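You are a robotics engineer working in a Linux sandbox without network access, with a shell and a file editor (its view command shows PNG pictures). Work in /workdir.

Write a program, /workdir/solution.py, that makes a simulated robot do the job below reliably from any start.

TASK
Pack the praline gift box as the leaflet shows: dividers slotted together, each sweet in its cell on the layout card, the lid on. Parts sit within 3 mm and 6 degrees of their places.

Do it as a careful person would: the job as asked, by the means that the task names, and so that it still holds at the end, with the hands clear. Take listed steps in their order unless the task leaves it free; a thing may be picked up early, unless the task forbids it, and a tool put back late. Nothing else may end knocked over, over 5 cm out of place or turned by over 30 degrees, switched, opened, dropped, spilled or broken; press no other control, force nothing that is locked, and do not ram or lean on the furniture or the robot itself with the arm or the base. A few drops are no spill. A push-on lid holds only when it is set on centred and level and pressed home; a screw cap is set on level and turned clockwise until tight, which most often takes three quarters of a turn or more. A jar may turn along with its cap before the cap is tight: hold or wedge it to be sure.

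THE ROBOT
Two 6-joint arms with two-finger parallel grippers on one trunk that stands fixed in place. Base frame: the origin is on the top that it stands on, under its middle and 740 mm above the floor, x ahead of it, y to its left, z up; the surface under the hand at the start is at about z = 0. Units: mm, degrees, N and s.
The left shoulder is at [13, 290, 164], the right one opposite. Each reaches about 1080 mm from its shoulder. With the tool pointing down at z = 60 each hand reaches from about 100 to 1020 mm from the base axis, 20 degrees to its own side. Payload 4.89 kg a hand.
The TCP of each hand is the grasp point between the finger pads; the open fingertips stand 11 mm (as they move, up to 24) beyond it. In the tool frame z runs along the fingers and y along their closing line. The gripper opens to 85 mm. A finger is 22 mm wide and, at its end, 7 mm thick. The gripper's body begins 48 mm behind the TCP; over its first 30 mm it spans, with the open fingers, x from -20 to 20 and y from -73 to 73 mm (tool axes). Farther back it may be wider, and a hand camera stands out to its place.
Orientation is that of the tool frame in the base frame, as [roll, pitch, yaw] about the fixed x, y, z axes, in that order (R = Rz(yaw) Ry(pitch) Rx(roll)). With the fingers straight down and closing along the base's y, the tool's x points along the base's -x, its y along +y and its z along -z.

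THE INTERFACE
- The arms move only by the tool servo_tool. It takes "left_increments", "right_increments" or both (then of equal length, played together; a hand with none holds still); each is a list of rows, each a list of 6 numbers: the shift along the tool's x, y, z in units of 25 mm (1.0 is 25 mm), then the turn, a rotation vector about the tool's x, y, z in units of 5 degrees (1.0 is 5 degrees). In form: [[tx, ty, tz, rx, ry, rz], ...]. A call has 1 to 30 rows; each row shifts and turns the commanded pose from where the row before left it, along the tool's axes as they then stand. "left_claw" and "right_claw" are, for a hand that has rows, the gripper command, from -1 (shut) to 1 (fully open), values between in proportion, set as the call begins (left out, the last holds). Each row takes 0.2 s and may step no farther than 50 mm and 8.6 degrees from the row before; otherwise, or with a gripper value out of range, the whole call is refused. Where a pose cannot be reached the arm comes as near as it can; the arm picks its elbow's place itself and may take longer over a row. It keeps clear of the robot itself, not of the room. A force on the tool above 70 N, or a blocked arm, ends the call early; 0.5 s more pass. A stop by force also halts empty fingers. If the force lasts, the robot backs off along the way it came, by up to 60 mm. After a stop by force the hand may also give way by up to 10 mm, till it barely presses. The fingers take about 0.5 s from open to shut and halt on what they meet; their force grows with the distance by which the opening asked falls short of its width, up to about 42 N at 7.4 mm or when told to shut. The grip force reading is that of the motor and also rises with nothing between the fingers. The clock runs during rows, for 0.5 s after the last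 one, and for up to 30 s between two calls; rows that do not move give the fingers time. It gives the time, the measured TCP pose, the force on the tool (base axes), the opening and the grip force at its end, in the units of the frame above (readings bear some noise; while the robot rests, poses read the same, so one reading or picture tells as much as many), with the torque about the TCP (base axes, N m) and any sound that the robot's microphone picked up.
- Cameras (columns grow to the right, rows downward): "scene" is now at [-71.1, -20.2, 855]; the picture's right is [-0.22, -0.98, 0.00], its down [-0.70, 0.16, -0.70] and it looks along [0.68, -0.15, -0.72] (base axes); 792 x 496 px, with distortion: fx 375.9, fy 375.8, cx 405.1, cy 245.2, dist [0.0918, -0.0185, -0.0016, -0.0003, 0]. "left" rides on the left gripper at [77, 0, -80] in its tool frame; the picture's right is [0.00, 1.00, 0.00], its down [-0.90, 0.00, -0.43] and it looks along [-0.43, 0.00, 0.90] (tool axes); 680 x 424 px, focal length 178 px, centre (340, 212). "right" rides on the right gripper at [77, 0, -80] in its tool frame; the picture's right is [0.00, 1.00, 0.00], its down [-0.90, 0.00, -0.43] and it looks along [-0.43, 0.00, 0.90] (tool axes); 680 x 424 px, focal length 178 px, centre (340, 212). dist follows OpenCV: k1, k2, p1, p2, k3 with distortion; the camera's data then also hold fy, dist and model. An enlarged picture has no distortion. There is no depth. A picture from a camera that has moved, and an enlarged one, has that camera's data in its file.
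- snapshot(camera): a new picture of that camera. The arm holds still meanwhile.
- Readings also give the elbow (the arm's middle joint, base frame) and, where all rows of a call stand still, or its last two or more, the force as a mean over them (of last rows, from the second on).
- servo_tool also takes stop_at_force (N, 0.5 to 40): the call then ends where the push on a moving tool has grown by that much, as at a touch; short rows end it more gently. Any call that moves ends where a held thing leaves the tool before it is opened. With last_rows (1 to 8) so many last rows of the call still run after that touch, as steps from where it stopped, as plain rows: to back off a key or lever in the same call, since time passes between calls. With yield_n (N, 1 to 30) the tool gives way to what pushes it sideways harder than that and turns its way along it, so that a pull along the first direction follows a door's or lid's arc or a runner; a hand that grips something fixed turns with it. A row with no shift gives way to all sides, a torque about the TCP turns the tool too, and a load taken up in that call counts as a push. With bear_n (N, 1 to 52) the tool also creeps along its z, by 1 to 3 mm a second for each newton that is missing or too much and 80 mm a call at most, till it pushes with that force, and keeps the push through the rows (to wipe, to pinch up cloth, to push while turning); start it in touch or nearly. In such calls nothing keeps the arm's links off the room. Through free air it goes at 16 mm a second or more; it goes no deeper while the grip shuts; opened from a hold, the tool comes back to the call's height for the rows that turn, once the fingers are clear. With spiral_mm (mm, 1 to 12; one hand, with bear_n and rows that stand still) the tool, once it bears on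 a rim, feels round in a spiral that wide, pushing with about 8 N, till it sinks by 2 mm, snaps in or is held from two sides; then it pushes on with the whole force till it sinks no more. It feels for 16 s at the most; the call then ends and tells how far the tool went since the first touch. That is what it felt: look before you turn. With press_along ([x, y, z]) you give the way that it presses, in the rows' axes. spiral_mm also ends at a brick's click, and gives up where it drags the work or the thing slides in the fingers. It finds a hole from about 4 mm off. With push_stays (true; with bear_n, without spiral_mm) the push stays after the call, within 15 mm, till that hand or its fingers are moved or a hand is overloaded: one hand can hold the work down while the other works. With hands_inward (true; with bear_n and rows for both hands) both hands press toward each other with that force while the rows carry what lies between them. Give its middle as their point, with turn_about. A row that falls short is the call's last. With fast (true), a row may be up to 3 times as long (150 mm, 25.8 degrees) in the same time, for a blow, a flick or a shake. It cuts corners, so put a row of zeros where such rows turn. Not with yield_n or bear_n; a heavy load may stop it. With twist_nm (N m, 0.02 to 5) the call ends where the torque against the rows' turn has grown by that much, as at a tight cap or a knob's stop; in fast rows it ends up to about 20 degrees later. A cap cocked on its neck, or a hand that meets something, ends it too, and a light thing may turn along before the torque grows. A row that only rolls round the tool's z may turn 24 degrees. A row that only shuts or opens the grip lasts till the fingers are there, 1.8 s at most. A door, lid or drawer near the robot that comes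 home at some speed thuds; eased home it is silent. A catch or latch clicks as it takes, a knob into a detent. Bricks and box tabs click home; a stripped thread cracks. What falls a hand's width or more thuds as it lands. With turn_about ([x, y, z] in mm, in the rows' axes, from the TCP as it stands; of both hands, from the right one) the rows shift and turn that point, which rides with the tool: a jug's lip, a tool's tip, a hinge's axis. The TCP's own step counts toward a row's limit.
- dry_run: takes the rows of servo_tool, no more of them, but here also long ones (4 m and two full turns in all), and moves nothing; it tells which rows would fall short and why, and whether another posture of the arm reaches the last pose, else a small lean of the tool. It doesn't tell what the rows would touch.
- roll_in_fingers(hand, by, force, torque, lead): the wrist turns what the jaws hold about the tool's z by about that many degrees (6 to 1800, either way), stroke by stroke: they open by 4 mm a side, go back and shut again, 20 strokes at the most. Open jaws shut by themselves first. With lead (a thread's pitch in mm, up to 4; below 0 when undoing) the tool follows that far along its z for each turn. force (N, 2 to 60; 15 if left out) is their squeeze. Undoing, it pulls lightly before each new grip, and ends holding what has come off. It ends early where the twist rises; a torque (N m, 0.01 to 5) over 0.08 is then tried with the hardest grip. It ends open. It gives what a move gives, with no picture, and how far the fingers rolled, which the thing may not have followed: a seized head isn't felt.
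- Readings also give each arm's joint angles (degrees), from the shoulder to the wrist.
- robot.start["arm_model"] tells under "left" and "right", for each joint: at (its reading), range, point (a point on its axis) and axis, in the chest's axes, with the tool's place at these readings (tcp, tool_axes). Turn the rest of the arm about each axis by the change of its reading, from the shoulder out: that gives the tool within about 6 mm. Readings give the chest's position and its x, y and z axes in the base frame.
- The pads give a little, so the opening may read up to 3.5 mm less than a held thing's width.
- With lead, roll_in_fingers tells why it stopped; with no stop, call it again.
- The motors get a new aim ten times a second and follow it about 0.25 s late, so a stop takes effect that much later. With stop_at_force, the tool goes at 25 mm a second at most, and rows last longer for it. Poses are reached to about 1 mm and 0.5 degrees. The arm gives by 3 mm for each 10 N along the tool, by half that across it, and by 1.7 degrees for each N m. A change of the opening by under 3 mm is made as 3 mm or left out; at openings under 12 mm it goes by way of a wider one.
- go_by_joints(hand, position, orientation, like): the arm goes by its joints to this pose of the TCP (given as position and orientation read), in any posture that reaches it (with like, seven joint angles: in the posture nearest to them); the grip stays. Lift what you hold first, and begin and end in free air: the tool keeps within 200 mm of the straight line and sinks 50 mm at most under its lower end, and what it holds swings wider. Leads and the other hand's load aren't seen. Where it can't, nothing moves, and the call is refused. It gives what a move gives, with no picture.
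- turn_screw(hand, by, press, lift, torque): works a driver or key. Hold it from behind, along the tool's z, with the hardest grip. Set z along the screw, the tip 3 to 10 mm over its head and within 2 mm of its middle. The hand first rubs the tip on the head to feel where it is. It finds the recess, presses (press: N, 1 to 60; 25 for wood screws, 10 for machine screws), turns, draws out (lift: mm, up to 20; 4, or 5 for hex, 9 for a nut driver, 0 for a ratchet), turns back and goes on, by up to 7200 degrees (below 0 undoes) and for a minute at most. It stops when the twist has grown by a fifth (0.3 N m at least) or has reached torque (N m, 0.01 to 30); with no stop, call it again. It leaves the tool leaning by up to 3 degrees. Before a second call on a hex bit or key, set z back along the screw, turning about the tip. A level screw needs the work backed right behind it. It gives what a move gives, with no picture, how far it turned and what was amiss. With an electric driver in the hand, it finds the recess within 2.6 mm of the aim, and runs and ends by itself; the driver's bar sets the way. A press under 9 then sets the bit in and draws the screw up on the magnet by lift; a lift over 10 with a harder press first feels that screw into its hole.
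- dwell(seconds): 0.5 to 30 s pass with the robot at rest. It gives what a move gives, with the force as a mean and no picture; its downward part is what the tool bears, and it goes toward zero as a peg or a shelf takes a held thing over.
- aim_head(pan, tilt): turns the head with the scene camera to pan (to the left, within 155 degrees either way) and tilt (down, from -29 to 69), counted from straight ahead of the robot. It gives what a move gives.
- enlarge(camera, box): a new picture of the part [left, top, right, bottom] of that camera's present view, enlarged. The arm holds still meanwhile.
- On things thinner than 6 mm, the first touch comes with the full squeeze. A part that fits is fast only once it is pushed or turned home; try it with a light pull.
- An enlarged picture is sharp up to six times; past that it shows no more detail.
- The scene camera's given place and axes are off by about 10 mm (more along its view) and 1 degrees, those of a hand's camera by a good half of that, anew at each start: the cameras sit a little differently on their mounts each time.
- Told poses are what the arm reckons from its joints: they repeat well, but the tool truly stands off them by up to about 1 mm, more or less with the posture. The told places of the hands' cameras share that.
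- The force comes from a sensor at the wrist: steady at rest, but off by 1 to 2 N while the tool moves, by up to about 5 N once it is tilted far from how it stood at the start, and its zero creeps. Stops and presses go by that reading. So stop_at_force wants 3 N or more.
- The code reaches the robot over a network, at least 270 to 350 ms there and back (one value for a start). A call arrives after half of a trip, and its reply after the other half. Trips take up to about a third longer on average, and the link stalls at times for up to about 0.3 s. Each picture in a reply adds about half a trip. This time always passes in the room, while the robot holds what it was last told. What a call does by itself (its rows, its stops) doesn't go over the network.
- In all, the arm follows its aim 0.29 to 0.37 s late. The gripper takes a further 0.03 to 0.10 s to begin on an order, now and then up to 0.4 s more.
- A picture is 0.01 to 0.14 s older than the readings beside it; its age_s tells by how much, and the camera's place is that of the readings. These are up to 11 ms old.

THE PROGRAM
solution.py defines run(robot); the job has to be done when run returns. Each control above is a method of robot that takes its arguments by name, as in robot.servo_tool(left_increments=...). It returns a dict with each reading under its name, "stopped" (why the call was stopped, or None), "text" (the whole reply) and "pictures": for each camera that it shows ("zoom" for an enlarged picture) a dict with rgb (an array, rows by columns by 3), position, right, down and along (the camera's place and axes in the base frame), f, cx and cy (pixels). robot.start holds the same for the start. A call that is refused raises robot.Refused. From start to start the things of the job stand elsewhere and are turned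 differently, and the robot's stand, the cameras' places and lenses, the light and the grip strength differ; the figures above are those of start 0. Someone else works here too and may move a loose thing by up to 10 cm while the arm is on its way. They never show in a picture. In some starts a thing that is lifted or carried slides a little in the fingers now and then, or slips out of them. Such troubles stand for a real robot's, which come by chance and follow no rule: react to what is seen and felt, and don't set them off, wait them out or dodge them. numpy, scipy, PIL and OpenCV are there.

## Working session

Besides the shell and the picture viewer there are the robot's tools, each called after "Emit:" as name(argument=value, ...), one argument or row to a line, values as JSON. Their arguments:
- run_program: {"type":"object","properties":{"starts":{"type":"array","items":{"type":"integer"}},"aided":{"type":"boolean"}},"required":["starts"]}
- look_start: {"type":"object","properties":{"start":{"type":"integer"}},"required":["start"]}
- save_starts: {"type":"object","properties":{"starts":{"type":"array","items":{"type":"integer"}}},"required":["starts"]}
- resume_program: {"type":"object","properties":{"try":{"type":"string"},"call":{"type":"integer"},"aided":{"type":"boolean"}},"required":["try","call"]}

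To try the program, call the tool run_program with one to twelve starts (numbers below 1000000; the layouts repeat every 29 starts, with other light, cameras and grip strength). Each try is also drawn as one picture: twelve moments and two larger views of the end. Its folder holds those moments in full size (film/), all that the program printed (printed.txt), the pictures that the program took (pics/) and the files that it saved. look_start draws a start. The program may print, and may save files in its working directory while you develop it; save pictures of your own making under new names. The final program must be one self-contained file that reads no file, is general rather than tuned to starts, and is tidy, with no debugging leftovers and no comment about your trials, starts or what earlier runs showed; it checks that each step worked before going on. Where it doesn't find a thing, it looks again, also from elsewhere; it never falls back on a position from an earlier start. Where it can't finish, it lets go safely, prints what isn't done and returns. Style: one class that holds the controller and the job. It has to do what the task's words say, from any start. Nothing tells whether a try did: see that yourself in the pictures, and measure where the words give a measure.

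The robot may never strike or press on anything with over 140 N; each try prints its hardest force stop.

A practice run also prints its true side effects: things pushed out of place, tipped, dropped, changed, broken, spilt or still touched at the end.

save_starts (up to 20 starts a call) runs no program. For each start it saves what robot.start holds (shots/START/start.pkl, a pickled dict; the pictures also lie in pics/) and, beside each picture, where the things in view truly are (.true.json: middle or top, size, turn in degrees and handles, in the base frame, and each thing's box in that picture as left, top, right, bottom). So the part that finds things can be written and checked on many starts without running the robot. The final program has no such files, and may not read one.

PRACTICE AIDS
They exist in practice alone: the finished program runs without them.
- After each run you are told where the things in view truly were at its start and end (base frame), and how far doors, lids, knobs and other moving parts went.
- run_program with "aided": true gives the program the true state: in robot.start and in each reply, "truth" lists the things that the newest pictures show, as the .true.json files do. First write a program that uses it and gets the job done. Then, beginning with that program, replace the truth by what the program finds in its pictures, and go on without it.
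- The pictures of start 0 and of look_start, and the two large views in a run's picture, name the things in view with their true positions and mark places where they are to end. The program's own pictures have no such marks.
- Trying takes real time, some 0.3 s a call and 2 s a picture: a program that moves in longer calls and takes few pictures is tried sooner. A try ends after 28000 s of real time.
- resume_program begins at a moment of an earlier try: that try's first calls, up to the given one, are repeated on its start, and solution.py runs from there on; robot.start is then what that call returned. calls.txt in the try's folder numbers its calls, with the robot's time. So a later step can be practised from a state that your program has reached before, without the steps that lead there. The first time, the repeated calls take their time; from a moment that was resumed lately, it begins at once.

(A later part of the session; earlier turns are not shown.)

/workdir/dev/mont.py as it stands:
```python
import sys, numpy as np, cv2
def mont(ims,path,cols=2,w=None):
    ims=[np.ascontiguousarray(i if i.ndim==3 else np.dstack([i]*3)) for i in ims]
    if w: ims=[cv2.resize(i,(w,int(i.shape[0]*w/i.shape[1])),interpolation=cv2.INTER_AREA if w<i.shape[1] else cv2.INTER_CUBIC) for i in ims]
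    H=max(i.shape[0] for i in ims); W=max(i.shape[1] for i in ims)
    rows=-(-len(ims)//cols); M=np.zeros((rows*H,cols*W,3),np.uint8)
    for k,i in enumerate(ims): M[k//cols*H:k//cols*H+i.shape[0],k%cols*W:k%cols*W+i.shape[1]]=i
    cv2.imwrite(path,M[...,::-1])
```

```bash
cd /workdir && cat src/d_job.py
```

```text
# ---------------------------------------------------------------- the job

ROW_UNITS = np.array([25, 25, 25, 5, 5, 5])
X, Y, Z, ROLL, PITCH, YAW = np.eye(6)
ROOM = 25               # what the arm should keep from everything
LEAST_ROOM = 6          # and what it must
ABOVE_ALL = 300         # a height that clears the leaflet and the card wherever they stand
LOOKOUT = 400
TRIES = 5
UNCALIBRATED = (16, 16, 12, 3)      # how far off in x, y, z and yaw the box may seem before calibration


class Trouble(Exception):
    """A step that didn't work."""


class Packer:
    """Finds the parts, packs them in the leaflet's order and checks each step."""

    def __init__(self, robot):
        self.robot, self.state = robot, robot.start
        self.hand = self.aim = self.held = None
        self.mount, self.table = np.eye(4), 0
        self.random = np.random.default_rng(0)
        self.mat, self.box, self.rack, self.lid = the_mat(), the_box(), the_rack(), the_lid()
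        self.leaflet, self.card, self.bar, self.pralines = the_leaflet(), the_card(), the_bar(), the_pralines()
        self.dividers = [divider(True, flat(0, y, FLOOR)) for y in GUIDES]
        self.dividers += [divider(False, flat(x, SHORT_MIDDLE, FLOOR, 90)) for x in CROSSINGS]
        self.bar.place = flat(0, BAR_ROW, FLOOR)
        self.to_pack = [*self.dividers, *self.pralines, self.bar, self.lid]
        self.packed = []

    # ------------------------------------------------------------ what is known

    def known(self, *but):
        things = [self.mat, self.box, self.rack, self.leaflet, self.card, *self.to_pack]
        return [thing for thing in things if thing.pose is not None and thing not in but]

    def bodies(self, *but):
        return [(thing.looks, self.pose() @ thing.in_hand if thing is self.held else thing.pose)
                for thing in self.known(*but)]

    def points(self, things):
        return np.vstack([np.zeros((0, 3))] + [apply(thing.pose, thing.body) for thing in things])

    def obstacles(self, *but):
        """Points on the things that stand high enough to meet the arm."""
        return self.points([thing for thing in self.known(self.held, *but) if thing.height > 40])

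    def goal(self, thing):
        """The thing's place in the box, the way round that takes the least turning."""
        place = self.box.pose @ thing.place
        turned = yaw_of(thing.pose) - yaw_of(place)
        return place @ flat(0, 0, 0, turned - (wrap(turned, thing.symmetry) if thing.symmetry else 0))

    # ------------------------------------------------------------ moving

    def use(self, hand):
        self.hand = hand
        self.aim = self.pose()

    def reading(self, name):
        return self.state[f'{self.hand}_{name}']

    def pose(self):
        rotation = Rotation.from_euler('xyz', self.reading('orientation'), degrees=True)
        return frame(self.reading('position'), rotation.as_matrix())

    def follow(self, poses, gap=None, **options):
        """Leads the tool through the poses, and tells why it stopped short if it did."""
        rows = [(offset(a, b) / ROW_UNITS).tolist() for a, b in zip([self.aim, *poses], poses)]
        if gap is not None:
            options[f'{self.hand}_claw'] = float(np.clip(2 * gap / FULL_GAP - 1, -1, 1))
        for first in range(0, len(rows), 30):
            batch = rows[first:first + 30]
            self.state = self.robot.servo_tool(**{f'{self.hand}_increments': batch}, **options)
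            reached = poses[first + len(batch) - 1]
            error = offset(reached, self.pose())
            if self.state['stopped'] or abs(error).max() > 6:
                self.aim = self.pose()
                return self.state['stopped'] or 'the arm fell short'
            self.aim = reached @ twist(0.4 * error)
        return None

    def move(self, poses, **options):
        stopped = self.follow(poses, **options)
        if stopped:
            raise Trouble(stopped)

    def go(self, goal, pace=40, **options):
        self.move(sweep(self.hand, self.aim, goal, pace), **options)

    def rise(self, height, pace=20):
        self.go(raised(self.aim, height), pace)

    def lower(self, depth, pace, force=5):
        """Goes straight down by the depth, or until the tool touches; tells how far it came."""
        start = self.pose()[2, 3]
        self.follow(sweep(self.hand, self.aim, raised(self.aim, -depth), pace), stop_at_force=force)
        return start - self.pose()[2, 3]

    def grip(self, gap):
        self.follow([self.aim] * 3, gap)

    def settle(self, goal, tolerance):
        """Brings the tool to the goal more closely than one move does, by coming back to it until it is there."""
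        self.go(goal, 15)
        for attempt in range(40):
            if (abs(offset(goal, self.pose())) < np.array(tolerance) * (1 + attempt / 40)).all():
                return
            aside = raised(goal, 6) @ twist(self.random.uniform(-1, 1, 6) * [4, 4, 1, 1.5, 1.5, 1.5])
            self.move([aside, aside, goal])

    def underside(self, pose):
        """The height of the lowest point of the fingers and of what they hold."""
        points = [(x, 0, FINGERTIP) for x in (-PAD_HALF_WIDTH, PAD_HALF_WIDTH)]
        if self.held:
            points = np.vstack([points, apply(self.held.in_hand, self.held.body)])
        return apply(pose, points)[:, 2].min()

    def headroom(self, poses):
        """The height that the fingers and what they hold need, to pass over everything along the poses."""
        if self.leaflet.pose is None or self.card.pose is None:
            return ABOVE_ALL
        width = 15 + max(self.reading('finger_gap') / 2 + 20, self.held.radius + 10 if self.held else 0)
        tips = np.array(poses)[:, :2] @ [0, 0, FINGERTIP, 1]
        points = self.points(self.known(self.held))
        return points[KDTree(tips).query(points[:, :2])[0] < width, 2].max(initial=20) + 14

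    def way_to(self, goal):
        """The lowest way to the goal on which the arm stays clear, and the room that it leaves."""
        obstacles, best = self.obstacles(), None
        wanted = min(ROOM, *clearance(self.hand, [self.aim, goal], obstacles)) - 3
        least = self.headroom([self.aim, *sweep(self.hand, self.aim, goal, 15)])
        for extra in (0, 40, 90, 150, 240):
            ends = [raised(pose, max(0, least + extra - self.underside(pose))) for pose in (self.aim, goal)]
            stops = [self.aim, *ends, goal]
            poses = [pose for start, end in zip(stops, stops[1:]) if abs(offset(start, end)).max() > 0.01
                     for pose in sweep(self.hand, start, end, 25 if self.held else 45)] or [goal]
            way = Bag(poses=poses, room=clearance(self.hand, poses, obstacles).min())
            if best is None or way.room > best.room:
                best = way
            if way.room >= wanted:
                break
        return best

    def travel(self, goal, gap=None):
        way = self.way_to(goal)
        if way.room < 0:
            raise Trouble('the arm has no clear way')
        self.move(way.poses, gap=gap)

    # ------------------------------------------------------------ looking

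    def camera(self):
        """The hand camera's view at the start, moved to where the hand is now."""
        view, start = view_of(self.robot.start['pictures'][self.hand]), self.robot.start
        rotation = Rotation.from_euler('xyz', start[f'{self.hand}_orientation'], degrees=True)
        view.pose = self.pose() @ inv(frame(start[f'{self.hand}_position'], rotation.as_matrix())) @ view.told
        view.pose = view.pose @ self.mount
        return view

    def picture(self, points=None, margin=10):
        """A picture from the hand camera, enlarged to the points and a margin round them if they are given."""
        if points is None:
            return self.robot.snapshot(camera=self.hand)['pictures'][self.hand]
        camera = self.camera()
        pixels = project(camera, points + margin * np.array(list(product((-1, 1), (-1, 1), (0,))))[:, None])
        low, high = pixels.min((0, 1)).clip(0, camera.size), pixels.max((0, 1)).clip(0, camera.size)
        half = np.maximum(high - low, camera.size / 6) / 2
        middle = ((low + high) / 2).clip(half, camera.size - half)
        box = np.r_[middle - half, middle + half].astype(int).tolist()
        return self.robot.enlarge(camera=self.hand, box=box)['pictures']['zoom']

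    def look(self, points=None, margin=10):
        fingers = (gripper(self.reading('finger_gap')), self.pose())
        return view_of(self.picture(points, margin), self.mount, [fingers])

    def stand_over(self, point, distance, yaw=None, tilt=0, gap=None):
        """Brings the camera to this distance from the point, as near to the given yaw and tilt as is clear."""
        yaw = yaw_of(self.aim) if yaw is None else yaw
        eye = (inv(self.pose()) @ self.camera().pose)[:3, 3]
        options = np.array(list(product(range(-180, 180, 15), range(-50, 51, 10), (1, 0.85))))
        poses = np.array([flat(*point, yaw + spin) @ POINT_DOWN @ frame(rotation=turn([0, lean, 0]))
                          @ frame(-eye - share * distance * UP) for spin, lean, share in options])
        room = clearance(self.hand, poses, self.obstacles())
        costs = abs(options - [0, tilt, 1]) @ [0.2, 1.5, 100] + 5 * (ROOM - room).clip(0)
        for k in np.argsort(costs)[:200]:
            if room[k] > LEAST_ROOM and self.underside(poses[k]) >= self.headroom([poses[k]]):
                way = self.way_to(poses[k])
                if way.room > 0:
                    return self.move(way.poses, gap=gap)
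        raise Trouble('there is no clear place to look from')

    # ------------------------------------------------------------ finding and measuring

    def spot(self, view, thing, centre, reach):
        """Searches the view for the thing, and notes its pose if it is there."""
        rivals = [other for other in self.known(thing) if other in self.to_pack]
        found = search(view, thing, np.r_[centre[:2], self.table + thing.foot], reach,
                       self.points(rivals) if thing in self.to_pack else (), self.bodies(thing))
        if found.likeness > thing.sure:
            thing.pose = found.pose
        return found.likeness > thing.sure

    def find(self, things, centre, reach, distance):
        """Searches for the things round the centre, from one standpoint after another."""
        missing = list(things)
        facing = yaw_of(self.box.pose if self.box.pose is not None else self.mat.pose) - 90
        for x, y, spin in ((0, 0, 0), (0, 0, 180), (0, 1, 0), (0, -1, 0), (0, 1, 180), (0, -1, 180),
                           (1, 0, 90), (-1, 0, -90), (0, 2.5, 30), (0, -2.5, -30)):
            point = apply(flat(*centre[:2], 0, facing), np.array([x, y, 0]) * min(reach, 200))
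            try:
                self.stand_over(point, distance, facing + spin, gap=None if self.held else FULL_GAP)
            except Trouble:
                continue
            view = self.look()
            missing = [thing for thing in missing if not self.spot(view, thing, point, reach)]
            if not missing:
                return
        raise Trouble('could not find the ' + ', the '.join(thing.name for thing in missing))

    def measure(self, thing, views, spans=(5, 5, 4)):
        """Fits the thing's pose to the views, and tells whether they bear it out."""
        moves = [X, Y] + [YAW] * (thing.period > 1)
        spans = spans and spans[:len(moves)]
        moves += [Z] * (len(views) > 1)
        result = fit(views, thing.parts, thing.pose, np.array(moves), spans, self.bodies(thing), thing.ground)
        if result.support > 0.45:
            self.shift(thing, result.pose)
        return result.support > 0.45

    def shift(self, thing, pose):
        """Notes a thing's new pose; what is packed goes along with the box."""
        if thing is self.box:
            for content in self.packed:
                content.pose = pose @ inv(thing.pose) @ content.pose
        thing.pose = pose

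    def locate(self, thing):
        """Measures the thing from above, and searches for it if it is no longer where it was."""
        for attempt in range(4):
            self.stand_over(apply(thing.pose, thing.height / 2 * UP), 165 + 0.8 * thing.radius,
                            yaw_of(self.aim) + 60 * attempt, gap=50)
            view = self.look(self.points([thing]), 14)
            seen = compare(view, thing, thing.pose, self.bodies(thing))
            if seen.likeness > thing.sure - 0.15:
                if thing not in self.packed and thing is not self.box:
                    thing.pose = seen.pose
                if self.measure(thing, [view]):
                    return view
            self.find([thing], thing.pose[:3, 3], 130, 300)
        raise Trouble(f'could not measure the {thing.name}')

    def face(self, thing, view, yaws, spans=None):
        """Turns a thing's pose by that one of the yaws at which the view shows its key parts."""
        supports = []
        for yaw in yaws:
            pose = thing.pose @ flat(0, 0, 0, yaw)
            if spans:
                pose = fit([view], thing.parts, pose, np.array([X, Y, Z, YAW]), spans, (), thing.ground).pose
            supports.append(fit([view], thing.key, pose, np.array([X, Y]), None, [(thing.parts, pose)], GOLD).support)
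        thing.pose = thing.pose @ flat(0, 0, 0, yaws[np.argmax(supports)])
        return supports

    def find_mat(self):
        """Searches all cameras' pictures for the mat, with the hands high up at one lookout after another."""
        for hand in SIDES:
            self.use(hand)
            self.rise(max(LOOKOUT - self.underside(self.aim), 0), 45)
        for x, y in ((520, 330), (420, 520), (560, 140), (300, 300)):
            found = []
            for hand, side in SIDES.items():
                self.use(hand)
                self.travel(hold(x, -side * y, LOOKOUT, 180), FULL_GAP)
            for camera in (*SIDES, 'scene'):
                view = view_of(self.robot.snapshot(camera=camera)['pictures'][camera])
                found.append(search(view, self.mat, np.array([550., 0, 0]), 700))
            best = max(found, key=lambda candidate: candidate.likeness)
            if best.likeness > self.mat.sure:
                self.mat.pose = best.pose
                return
        raise Trouble('could not find the mat')

    def choose_hand(self):
        """The hand on the mat's side does the job, and the other waits out of its way."""
        worker, idle = sorted(SIDES, key=lambda hand: norm(shoulder(hand) - self.mat.pose[:3, 3]))
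        self.use(idle)
        self.travel(hold(420, -560 * SIDES[idle], LOOKOUT, 180))
        self.use(worker)

    def calibrate(self):
        """Finds how the hand camera truly sits, from views of the box from several sides."""
        box, views = self.box, []
        ahead = bearing(box.pose[:3, 3] - shoulder(self.hand))
        for spin, tilt, distance in ((90, 0, 200), (180, 0, 190), (180, 20, 260), (270, 0, 190), (215, -20, 200)):
            self.stand_over(apply(box.pose, 10 * UP), distance, ahead + spin, tilt, FULL_GAP)
            views.append(self.look(self.points([box]), 16))
        self.face(box, views[0], (0, 90, 180, 270), UNCALIBRATED)
        for spans in (UNCALIBRATED, (2, 2)):
            outlines = []
            for view in views:
                view.pose = view.told @ self.mount
                rough = fit([view], box.parts, box.pose, np.array([X, Y, Z, YAW]), spans, (), box.ground)
                outlines += fit([view], box.parts, rough.pose, np.eye(6), None, (), box.ground).outlines
            weights = np.concatenate([edges.weight for edges in outlines])
            for scale in (20, 2, 0.4):
                x = solve(lambda x: np.concatenate([
                    misfit(edges, box.pose @ twist(x[6:]), edges.view.told @ self.mount @ twist(x[:6]))
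                    for edges in outlines]), weights, 12, scale)
                self.mount, box.pose = self.mount @ twist(x[:6]), box.pose @ twist(x[6:])
        for view in views:
            view.pose = view.told @ self.mount
        box.pose = level(box.pose)
        self.table = box.pose[2, 3] - MAT_TOP
        return self.measure(box, views, None)

    def read_card(self):
        """Gives each praline the cell in which the card shows its colour, and sorts them row by row."""
        discs = apply(self.card.pose @ SHEET, DISCS)
        view = self.look(discs, 25)
        seen = sample(cv2.blur(view.shades, (15, 15)), project(view, discs)[None])[0]
        printed = shades([LAYOUT[praline.name] for praline in self.pralines])
        costs = norm((seen - seen.mean(0))[:, None] - (printed - printed.mean(0)), axis=2)
        self.pralines = [self.pralines[k] for k in linear_sum_assignment(costs)[1]]
        for praline, cell in zip(self.pralines, CELLS):
            praline.place = flat(*cell, FLOOR)
        self.to_pack = [*self.dividers, *self.pralines, self.bar, self.lid]

    def survey(self):
        self.find_mat()
        self.choose_hand()
        self.find([self.box], self.mat.pose[:3, 3], 110, 420)
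        view = self.look(self.points([self.box]), 25)
        self.measure(self.box, [view], (12, 12, 5))
        self.face(self.box, view, (0, 90, 180, 270), UNCALIBRATED)
        middle = self.box.pose[:3, 3]
        self.find([self.leaflet, self.card], middle, 600, 420)
        for _ in range(3):
            if self.calibrate():
                break
            self.mount = np.eye(4)
            self.find([self.box], middle, 130, 300)
        else:
            raise Trouble('could not calibrate the hand camera')
        self.mat.pose[2, 3] = self.table
        self.find([self.leaflet, self.card, self.mat, self.rack, self.lid, *self.pralines[:3]], middle, 560, 380)
        self.read_card()
        seen = [praline.pose[:3, 3] for praline in self.pralines if praline.pose is not None]
        unseen = [praline for praline in self.pralines if praline.pose is None]
        self.find([*unseen, self.bar], np.median(seen, axis=0), 150, 280)
        self.find(self.dividers, self.rack.pose[:3, 3], 100, 220)

    # ------------------------------------------------------------ picking and placing

    def opening(self, thing):
        return thing.width + (12 if thing.soft else 18)

    def best_grip(self, thing, pose=None):
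        """The tool's pose in the thing's frame that leaves most room at both ends, and that room."""
        pose = thing.pose if pose is None else pose
        goal = self.goal(Bag(pose=pose, place=thing.place, symmetry=thing.symmetry))
        leans = range(-45, 46, 5) if thing is self.lid else range(-20, 21, 10)
        options = [(x, height, yaw, lean) for x, height, yaw in thing.grips for lean in leans]
        grips = [hold(x, 0, height, yaw, lean) for x, height, yaw, lean in options]
        poses = np.array([[raised(end @ grip, lift) for end in (pose, goal) for lift in (0, 45)] for grip in grips])
        room = clearance(self.hand, poses.reshape(-1, 4, 4), self.obstacles(thing)).reshape(len(grips), -1).min(1)
        near = self.points([other for other in self.known(thing) if other in self.to_pack])
        fingers = np.array([finger_room(pose @ grip, self.opening(thing), near) for grip in grips])
        rolls = posture(self.hand, poses[:, 0]).roll
        worth = (np.minimum(room, ROOM) + 3 * np.minimum(fingers, 6) - 0.02 * abs(rolls)
                 - abs(np.array(options)) @ [0.05, 0, 0, 0.4] - 100 * (room < LEAST_ROOM))
        return grips[worth.argmax()], room[worth.argmax()]

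    def holding(self, thing):
        gap = self.reading('finger_gap')
        return gap > (thing.width - 2.6 if thing.soft else 0.6 * thing.width) and self.reading('grip_force') > 1.5

    def pick(self, thing, view_from_above):
        grip, room = self.best_grip(thing)
        if room < LEAST_ROOM:
            raise Trouble(f'the {thing.name} is out of reach')
        over = thing.height + 18 - self.underside(grip)
        self.travel(raised(thing.pose @ grip, over), self.opening(thing))
        views = [self.look(self.points([thing])), view_from_above]
        if not self.measure(thing, views, None):
            raise Trouble(f'the {thing.name} has moved')
        if thing.key:
            self.face(thing, views[1], (0, 180))
        self.settle(raised(thing.pose @ grip, over - 12), (1, 0.4, 1, 9, 9, 0.5))
        depth = self.pose()[2, 3] - (thing.pose @ grip)[2, 3]
        if self.lower(depth, 3) < depth - 2:
            raise Trouble(f'the fingers met something over the {thing.name}')
        self.grip(thing.width - 3 if thing.soft else 0)
        if not self.holding(thing):
            raise Trouble(f'the fingers missed the {thing.name}')
        thing.in_hand = inv(grip @ twist(offset(thing.pose @ grip, self.pose()) * (X + Z + PITCH)))
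        self.held = thing
        self.rise(12, 4)
        self.rise(20, 10)

    def put(self, thing, goal, entry, drop):
        """Lowers the held thing to the goal from the entry height above it, and lets go at the drop height."""
        tool = goal @ inv(thing.in_hand)
        self.settle(raised(tool, entry), (0.5, 0.3, 0.8, 9, 9, 0.2) if not thing.soft else (0.5, 0.5, 0.8, 9, 9, 9))
        depth = self.pose()[2, 3] - tool[2, 3] - drop
        if not self.holding(thing):
            raise Trouble(f'the {thing.name} slipped out')
        if self.lower(depth + (0 if drop else 2.5), 1, 6) < depth - 1.5:
            self.rise(entry, 4)
            raise Trouble(f'the {thing.name} did not go all the way down')
        self.grip(thing.width + (5 if thing.soft else 13))
        self.held, thing.pose = None, goal
        self.rise(30, 10)

    def place(self, thing):
        tool = self.goal(thing) @ inv(thing.in_hand)
        self.travel(raised(tool, 42))
        if not self.measure(self.box, [self.look(self.points([self.box]))], (3, 3, 2)) and thing is not self.lid:
            raise Trouble('the box has moved')
        drop = 0
        if thing.soft:
            tips = apply(tool, [(x, 0, FINGERTIP) for x in (-PAD_HALF_WIDTH, PAD_HALF_WIDTH)])[:, 2].min()
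            drop = self.box.pose[2, 3] + DIVIDER_TOP + 1 - tips
        self.put(thing, self.goal(thing), 29 if thing is self.lid else 23, drop)

    def in_place(self, thing):
        error = offset(self.goal(thing), thing.pose)
        return norm(error[:3]) < 2.4 and abs(error[5]) < 4.5

    def let_go(self):
        """Puts what the hand still holds back where it came from, and draws the hand up."""
        thing = self.held
        if thing and self.holding(thing):
            self.travel(raised(thing.pose @ inv(thing.in_hand), 30))
            self.put(thing, thing.pose, 12, 0)
        else:
            self.held = None
            self.grip(self.reading('finger_gap') + 10)
            self.rise(30, 10)

    def pack(self, thing):
        for _ in range(TRIES):
            try:
                view = self.locate(thing)
                if self.in_place(thing):
                    self.packed.append(thing)
                    return
                if thing is self.lid:
                    self.locate(self.box)
                self.pick(thing, view)
                self.place(thing)
            except Trouble as trouble:
                print(f'Trying again: {trouble}.')
                self.let_go()
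        raise Trouble(f'the {thing.name} would not go into its place')

    def run(self):
        try:
            self.survey()
            for thing in self.to_pack:
                self.pack(thing)
            self.rise(80)
            print('The box is packed and its lid is on.')
        except Trouble as trouble:
            left = ', '.join(thing.name for thing in self.to_pack if thing not in self.packed)
            print(f'Gave up: {trouble}. Not packed: {left}.')


def run(robot):
    Packer(robot).run()
```

```bash
cd /workdir && cat src/z_dev.py; cat dev/core.py; cat dev/showlog.py; cat dev/u3.py; cat dev/u5.py
```

```text
# ================================================================ dev harness
import pickle, time, traceback
np.set_printoptions(precision=2, suppress=True, linewidth=200)
ALIAS = {'box': 'gift box', 'lid': 'ribboned lid', 'leaflet': 'praline leaflet'}
_fit = fit
LAST = {}


def fit(*a, **k):
    r = _fit(*a, **k); LAST['fit'] = r; return r


_search = search


def search(*a, **k):
    r = _search(*a, **k); LAST['search'] = r; return r


class Spy:
    def __init__(s, robot, dev): s.r, s.d, s.start, s.Refused, s.n = robot, dev, robot.start, robot.Refused, 0
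    def __getattr__(s, name):
        def call(**k):
            r = getattr(s.r, name)(**k); s.n += 1; s.clock = r.get('clock', 0) or getattr(s, 'clock', 0)
            s.d.note(r)
            if r.get('stopped') and 'as much as was asked' not in r['stopped']: s.d.say('STOP', r['stopped'])
            if name in ('snapshot', 'enlarge'):
                p = r['pictures']['zoom' if name == 'enlarge' else k['camera']]
                fr = [f.name for f in traceback.extract_stack()[:-1] if f.name not in ('look', 'picture')]
                s.d.log.append(dict(tag=fr[-1], stack=fr[-4:], n=s.n, pic=p, cam=k['camera'], hand=s.d.hand, pose=s.d.pose(), mount=s.d.mount, gap=s.d.reading('finger_gap'),
                                    truth=r.get('truth'), cur=s.d.cur, table=s.d.table, held=(s.d.held.in_hand if s.d.held else None), poses=[(t.name, t.pose.copy()) for t in s.d.known()]))
            return r
        return call


class Dev(Packer):
    def __init__(s, robot):
        s.log, s.truth, s.cur, s.lines = [], {}, '', []
        super().__init__(Spy(robot, s)); s.note(robot.start)
    def say(s, *a): s.lines.append(f'[{s.robot.n} #{len(s.log)}] ' + ' '.join(map(str, a)))
    def note(s, r):
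        T = r.get('truth') or []
        for n in set(t['name'] for t in T): s.truth[n] = [t for t in T if t['name'] == n]
    def err(s, th, pose=None):
        pose = th.pose if pose is None else pose
        c = s.truth.get(ALIAS.get(th.name, th.name))
        if not c or pose is None: return ''
        def tp(t):
            P = flat(*t['centre'][:2], t['foot_top_z'][0], t['yaw'])
            return P @ frame((0, -t['size'][1] / 2, 0)) if th.height > 100 else P
        t = min(c, key=lambda t: norm(tp(t)[:2, 3] - pose[:2, 3])); e = offset(tp(t), pose); e[5] = wrap(e[5], getattr(th, 'symmetry', 360) or 1e-3)
        return f"err {e[[0, 1, 2, 5]].round(1)}" + (f" TILT {t['tilt']}" if t['tilt'] else '')
    def spot(s, view, th, c, r):
        ok = super().spot(view, th, c, r); f = LAST['search']; s.say('spot', th.name, ok, f'{f.likeness:.2f}', s.err(th, f.pose)); return ok
    def measure(s, th, views, *a, **k):
        before = th.pose; ok = super().measure(th, views, *a, **k); f = LAST['fit']
        s.say('measure', th.name, len(views), ok, f'{f.support:.2f}', 'moved', offset(before, f.pose)[[0, 1, 2, 5]].round(1), s.err(th, f.pose)); return ok
    def face(s, th, *a):
        r = super().face(th, *a); s.say('face', th.name, np.array(r), s.err(th)); return r
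    def calibrate(s):
        r = super().calibrate(); s.say('mount', offset(np.eye(4), s.mount), 'table', round(s.table, 2)); return r
    def best_grip(s, th, pose=None):
        g, room = super().best_grip(th, pose)
        if pose is None: s.say('grip', th.name, g[:3, 3].round(), 'lean', round(np.degrees(np.arccos(-g[2, 2]))), 'room', round(room))
        return g, room
    def grip(s, gap):
        super().grip(gap); s.say('gap', round(gap, 1), '->', s.reading('finger_gap'), s.reading('grip_force'))
    def lower(s, depth, *a):
        d = super().lower(depth, *a); s.say('lower', round(depth, 1), '->', round(d, 1), s.reading('force')); return d
    def put(s, th, *a):
        s.look(apply(s.pose() @ th.in_hand, th.body))
        s.say('inhand', th.name, s.reading('finger_gap'), s.reading('grip_force'), s.err(th, s.pose() @ th.in_hand)); super().put(th, *a)
    def in_place(s, th):
        r = super().in_place(th); e = offset(s.goal(th), th.pose)[[0, 1, 2, 5]]
        if norm(e[:2]) < 30: s.say('IN PLACE', th.name, r, e.round(1))
        return r
    def let_go(s):
        s.say('LET GO', traceback.format_exc().strip().split('\n')[-1]); super().let_go()
    def pack(s, th):
        s.cur = th.name; s.say('=====', th.name); super().pack(th)


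def run(robot):
    d = Dev(robot); t0 = time.time()
    try: d.run()
    finally:
        open('trace.txt', 'w').write('\n'.join(d.lines) + '\n')
        for l in d.log: l['pic'] = dict(l['pic'], rgb=None, png=cv2.imencode('.jpg', l['pic']['rgb'][..., ::-1], [1, 97, cv2.IMWRITE_JPEG_SAMPLING_FACTOR, cv2.IMWRITE_JPEG_SAMPLING_FACTOR_444])[1])
        pickle.dump(d.log, open('log.pkl', 'wb')); print('calls', d.robot.n, 'pics', len(d.log), 'cpu', round(time.process_time()), 'wall', round(time.time() - t0))
import sys,glob,pickle
for f in ('a_geom','b_vision','c_models'): exec(open(f'/workdir/src/{f}.py').read())
from mont import *
from truth import *
np.set_printoptions(precision=2,suppress=True,linewidth=200)
def tp(t):
    P=flat(*t['centre'][:2],t['foot_top_z'][0],t['yaw'])
    return P@frame((0,-t['size'][1]/2,0)) if t['name'] in('praline leaflet','layout card') else P
ALIAS={'box':'gift box','lid':'ribboned lid','leaflet':'praline leaflet','mat':'gift box'}
def err(th,pose,T):
    c=[tp(t) for t in T if t['name']==ALIAS.get(th.name,th.name)]
    if not c: return None
    P=min(c,key=lambda P:norm(P[:2,3]-pose[:2,3])); e=offset(P,pose); e[5]=wrap(e[5],th.period) if th.period>1 else 0; return e
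from showlog import rgb
def load(run):
    L=pickle.load(open(glob.glob(f"/workdir/runs/{run}*/log.pkl")[0],"rb"))
    return L
def lv(l):
    rgb(l); v=view_of(l["pic"],l["mount"],[(gripper(l["gap"]),l["pose"])] if l["cam"]==l["hand"] else []); v.rgb=l["pic"]["rgb"]; return v
def draw(v,outs=(),pose=None):
    im=v.rgb.copy()
    for e in outs:
        if e.view is not v: continue
        ok=(abs(misfit(e,pose))<.3+.3/e.scale)&(e.weight>.3)
        for p,o in zip(project(v,apply(pose,e.points)),ok): cv2.circle(im,tuple((p*16).round().astype(int)),16,(0,255,0) if o else (255,0,0),-1,cv2.LINE_AA,4)
    return im
import sys,pickle,glob
sys.path.insert(0,'/workdir/dev')
from mont import *
def rgb(l):
    p=l['pic']
    if p['rgb'] is None: p['rgb']=np.ascontiguousarray(cv2.imdecode(p['png'],1)[...,::-1])
    return p['rgb']
if __name__=='__main__':
    run=sys.argv[1]; sel=sys.argv[2].split(',')
    S=[]
    for f in sorted(glob.glob(f'/workdir/runs/{run}*/log.pkl')):
        L=pickle.load(open(f,'rb'))
        for i,l in enumerate(L):
            if any(s=='all' or s==l['tag'] or s==str(i+1) or ('-' in s and int(s.split('-')[0])<=i+1<=int(s.split('-')[1])) or s==l['tag']+':'+l.get('cur','')[:4] for s in sel): S.append((f.split('/')[-2][9:],i+1,l))
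    cols=int(sys.argv[3]) if len(sys.argv)>3 else 3; W=min(680,1680//cols); H=W*424//680; ims=[]
    for n,i,l in S[:40]:
        im=rgb(l); k=min(W/im.shape[1],H/im.shape[0]); im=cv2.resize(im,None,fx=k,fy=k,interpolation=cv2.INTER_AREA)
        cv2.putText(im,f"{n}#{i} {l['tag']}",(3,14),0,.5,(255,0,0),1); ims.append(im)
    mont(ims,'/workdir/dev/a.png',cols); print([rgb(l).shape[:2] for _,_,l in S[:40]])
from core import *
import time
t0=time.time()
K=[the_mat(),the_box(),the_rack(),the_lid(),the_leaflet(),the_card(),the_bar(),*the_pralines(),divider(1,None),divider(0,None)]
print(time.time()-t0,[(k.name,len(k.marks),len(k.body)) for k in K])
for run,i in (('018_start32',3),('018_start35',6),('018_start29',0)):
  L=load(run); T=truth(i); B=tp([t for t in T if t['name']=='gift box'][0])
  for l in L:
    v=view_of(l['pic']); out=f"{run} {l['tag']} {l['cam']}: "
    for k in K:
        if l['tag'][-1] in 'LR': continue
        if l['tag']=='high':
            if k.name!='mat': continue
            c,r=np.array([600,0,0.]),650
        elif l['tag'] in('over0','over1'):
            if 'divider' in k.name or k.name=='mat': continue
            c,r=B[:3,3]*[1,1,0]+k.foot*UP,(100 if k.name=='box' else 380 if hasattr(k,'soft') and k.soft else 500)
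        elif l['tag']=='over0R' and ('praline' in k.name or 'bar' in k.name or k.name=='box'): c,r=apply(B,[200 if k.name!='box' else 0,0,0]),200 if k.name!='box' else 50
        elif l['tag']=='over0L' and 'divider' in k.name: c,r=apply(B,[-210,0,3]),90
        else: continue
        t0=time.time(); f=search(v,k,c,r); e=err(k,f.pose,T)
        out+=f" {k.name[:6]} {f.likeness:.2f} {'' if e is None else e[[0,1,5]].round()} ({time.time()-t0:.1f}s)"
    print(out)
from core import *
X,Y,Z,ROLL,PITCH,YAW=np.eye(6)
box=the_box()
def cal(views,T,verbose=False):
    M=np.eye(4)
    for spans in ((16,16,12,3),(2,2)):
        outs=[]
        for v in views:
            v.pose=v.told@M
            r=fit([v],box.parts,T,np.array([X,Y,Z,YAW]),spans,(),TAN); f=fit([v],box.parts,r.pose,np.eye(6),None,(),TAN); outs+=f.outlines
            if verbose and len(spans)==2: print('   ',round(f.support,2),offset(T,f.pose))
        w=np.concatenate([e.weight for e in outs])
        for sc in (20,2,.4):
            x=solve(lambda x:np.concatenate([misfit(e,T@twist(x[6:]),e.view.told@M@twist(x[:6])) for e in outs]),w,12,sc)
            M,T=M@twist(x[:6]),T@twist(x[6:])
    print(offset(np.eye(4),M),offset(flat(761,-202,2,85),T)); return M
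L=load('020'); V=[lv(l) for l in L if l['tag']=='calibrate']
for l in L[3:14]: print(l['tag'],offset(l['pose'],view_of(dict(l['pic'],rgb=rgb(l))).told))
cal(V,flat(761,-202,2,85),True)
L7=load('007'); V7=[view_of(l['pic']) for l in L7 if l['tag']=='box']
cal(V7,flat(761,-202,2,85),True)
L14=load('014'); V14=[view_of(l['pic']) for l in L14 if l['tag']=='cal']
cal(V14,flat(761,-202,2,85),True)
cal(V+V7+V14,flat(761,-202,2,85),True)
```

```bash
cd /workdir && ls runs | tail; cat runs/020*/trace.txt; cat runs/020*/printed.txt | tail -20; python3 dev/showlog.py 020 all 4
```

```text
014_start1
015_start1
016_start1
017_start9
018_start29
018_start32
018_start35
019_start1
020_start1
021_start1
[10 #4] spot box True 0.62 err [3.5 9.7 0.  2.5]
[11 #5] measure box 1 True 0.53 moved [ 1.6 -4.4  0.  -2.5] err [ 5.3  5.3  0.  -0. ]
[11 #5] face box [0.8 0.  0.4 0. ] err [ 5.3  5.3  0.  -0. ]
[13 #6] spot leaflet True 0.79 err [ 5.3 12.7  0.  -0.7]
[13 #6] spot layout card True 0.93 err [-8.1  6.7  0.   0.9]
[23 #11] face box [0.63 0.17 0.34 0.21] err [ 5.3  5.3  0.  -0. ]
[23 #11] measure box 5 True 0.90 moved [ 0. -0. -0. -0.] err [ 0.6  0.6 -0.9  0.2]
[23 #11] mount [-1.63 -5.53  6.81  0.52  0.48  0.06] table -0.92
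[25 #12] spot leaflet True 0.85 err [-1.9  3.9 -0.9 -0.3]
[25 #12] spot layout card True 0.93 err [-2.9 -2.  -0.9  0.9]
[25 #12] spot mat True 0.82 
[25 #12] spot rack True 0.84 
[25 #12] spot lid False 0.66 err [  3.9  -6.6  -0.9 -87.8]
[25 #12] spot raspberry praline True 0.88 err [-1.3  3.3 -0.9  0. ]
[25 #12] spot pistachio praline True 0.85 err [-0.   2.9 -0.9 -0. ]
[25 #12] spot blueberry praline True 0.86 err [ 2.8  3.7 -0.9  8.7]
[27 #13] spot lid True 0.88 err [-0.8 -5.3 -0.9  2.1]
[30 #15] spot dark praline True 0.91 err [54.7 81.3 -0.9  0. ]
[30 #15] spot white praline True 0.81 err [ 0.7 -0.6 -0.9 -7.5]
[30 #15] spot foiled praline True 0.80 err [11.   0.8 -0.9  0. ]
[30 #15] spot marzipan bar True 0.68 err [ 2.5  1.  -0.9  1.6]
[33 #16] spot long divider True 0.67 err [103.5 -35.   -0.9 -89.7]
[33 #16] spot long divider False 0.47 err [-0.1  2.8 -0.9  0.7]
[33 #16] spot short divider False 0.52 err [ 0.2 -2.  -0.9  0.9]
[33 #16] spot short divider False 0.52 err [ 0.2 -2.  -0.9  0.9]
[35 #17] spot long divider False 0.54 err [-0.4  2.8 -0.9  0.7]
[35 #17] spot short divider False 0.50 err [ 4.7 -2.4 -0.9  0.9]
[35 #17] spot short divider False 0.50 err [ 4.7 -2.4 -0.9  0.9]
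[37 #18] spot long divider False 0.59 err [ 209.1 -108.2   -0.9   -0.7]
[37 #18] spot short divider False 0.58 err [198.9 -20.3  -0.9  -1. ]
[37 #18] spot short divider False 0.58 err [198.9 -20.3  -0.9  -1. ]
[40 #19] spot long divider False 0.48 err [ 0.8  4.  -0.9  1. ]
[40 #19] spot short divider False 0.47 err [-2.2 -1.1 -0.9  0.5]
[40 #19] spot short divider False 0.47 err [-2.2 -1.1 -0.9  0.5]
[42 #20] spot long divider False 0.56 err [ 209.2 -108.2   -0.9    0.3]
[42 #20] spot short divider False 0.58 err [209.1 -19.9  -0.9   0. ]
[42 #20] spot short divider False 0.58 err [209.1 -19.9  -0.9   0. ]
[44 #21] spot long divider False 0.53 err [-0.   3.6 -0.9  0.3]
[44 #21] spot short divider False 0.46 err [ 8.3 48.1 -0.9  1. ]
[44 #21] spot short divider False 0.46 err [ 8.3 48.1 -0.9  1. ]
[46 #22] spot long divider False 0.45 err [-72.3 -19.6  -0.9 -89. ]
[46 #22] spot short divider False 0.46 err [ 0.8  3.2 -0.9  0.4]
[46 #22] spot short divider False 0.46 err [ 0.8  3.2 -0.9  0.4]
[48 #23] spot long divider False 0.51 err [ 3.1 -2.2 -0.9  0.7]
[48 #23] spot short divider False 0.50 err [18.1 42.2 -0.9  0.5]
[48 #23] spot short divider False 0.50 err [18.1 42.2 -0.9  0.5]
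[50 #24] spot long divider False 0.46 err [357.1 -26.3  -0.9 -89.3]
[50 #24] spot short divider False 0.45 err [357.1  21.1  -0.9 -91. ]
[50 #24] spot short divider False 0.45 err [357.1  21.1  -0.9 -91. ]
[53 #25] spot long divider False 0.25 err [-247.9    9.3   -0.9  -11. ]
[53 #25] spot short divider False 0.20 err [-310.5  -14.4   -0.9    5.7]
[53 #25] spot short divider False 0.20 err [-310.5  -14.4   -0.9    5.7]
Gave up: could not find the long divider, the short divider, the short divider. Not packed: long divider, long divider, short divider, short divider, dark praline, white praline, raspberry praline, pistachio praline, foiled praline, blueberry praline, marzipan bar, lid.
calls 53 pics 25 cpu 47 wall 186
[(424, 680), (424, 680), (496, 792), (424, 680), (424, 680), (424, 680), (424, 680), (424, 680), (424, 680), (424, 680), (424, 680), (424, 680), (424, 680), (424, 680), (424, 680), (424, 680), (424, 680), (424, 680), (424, 680), (424, 680), (424, 680), (424, 680), (424, 680), (424, 680), (424, 680)]
```

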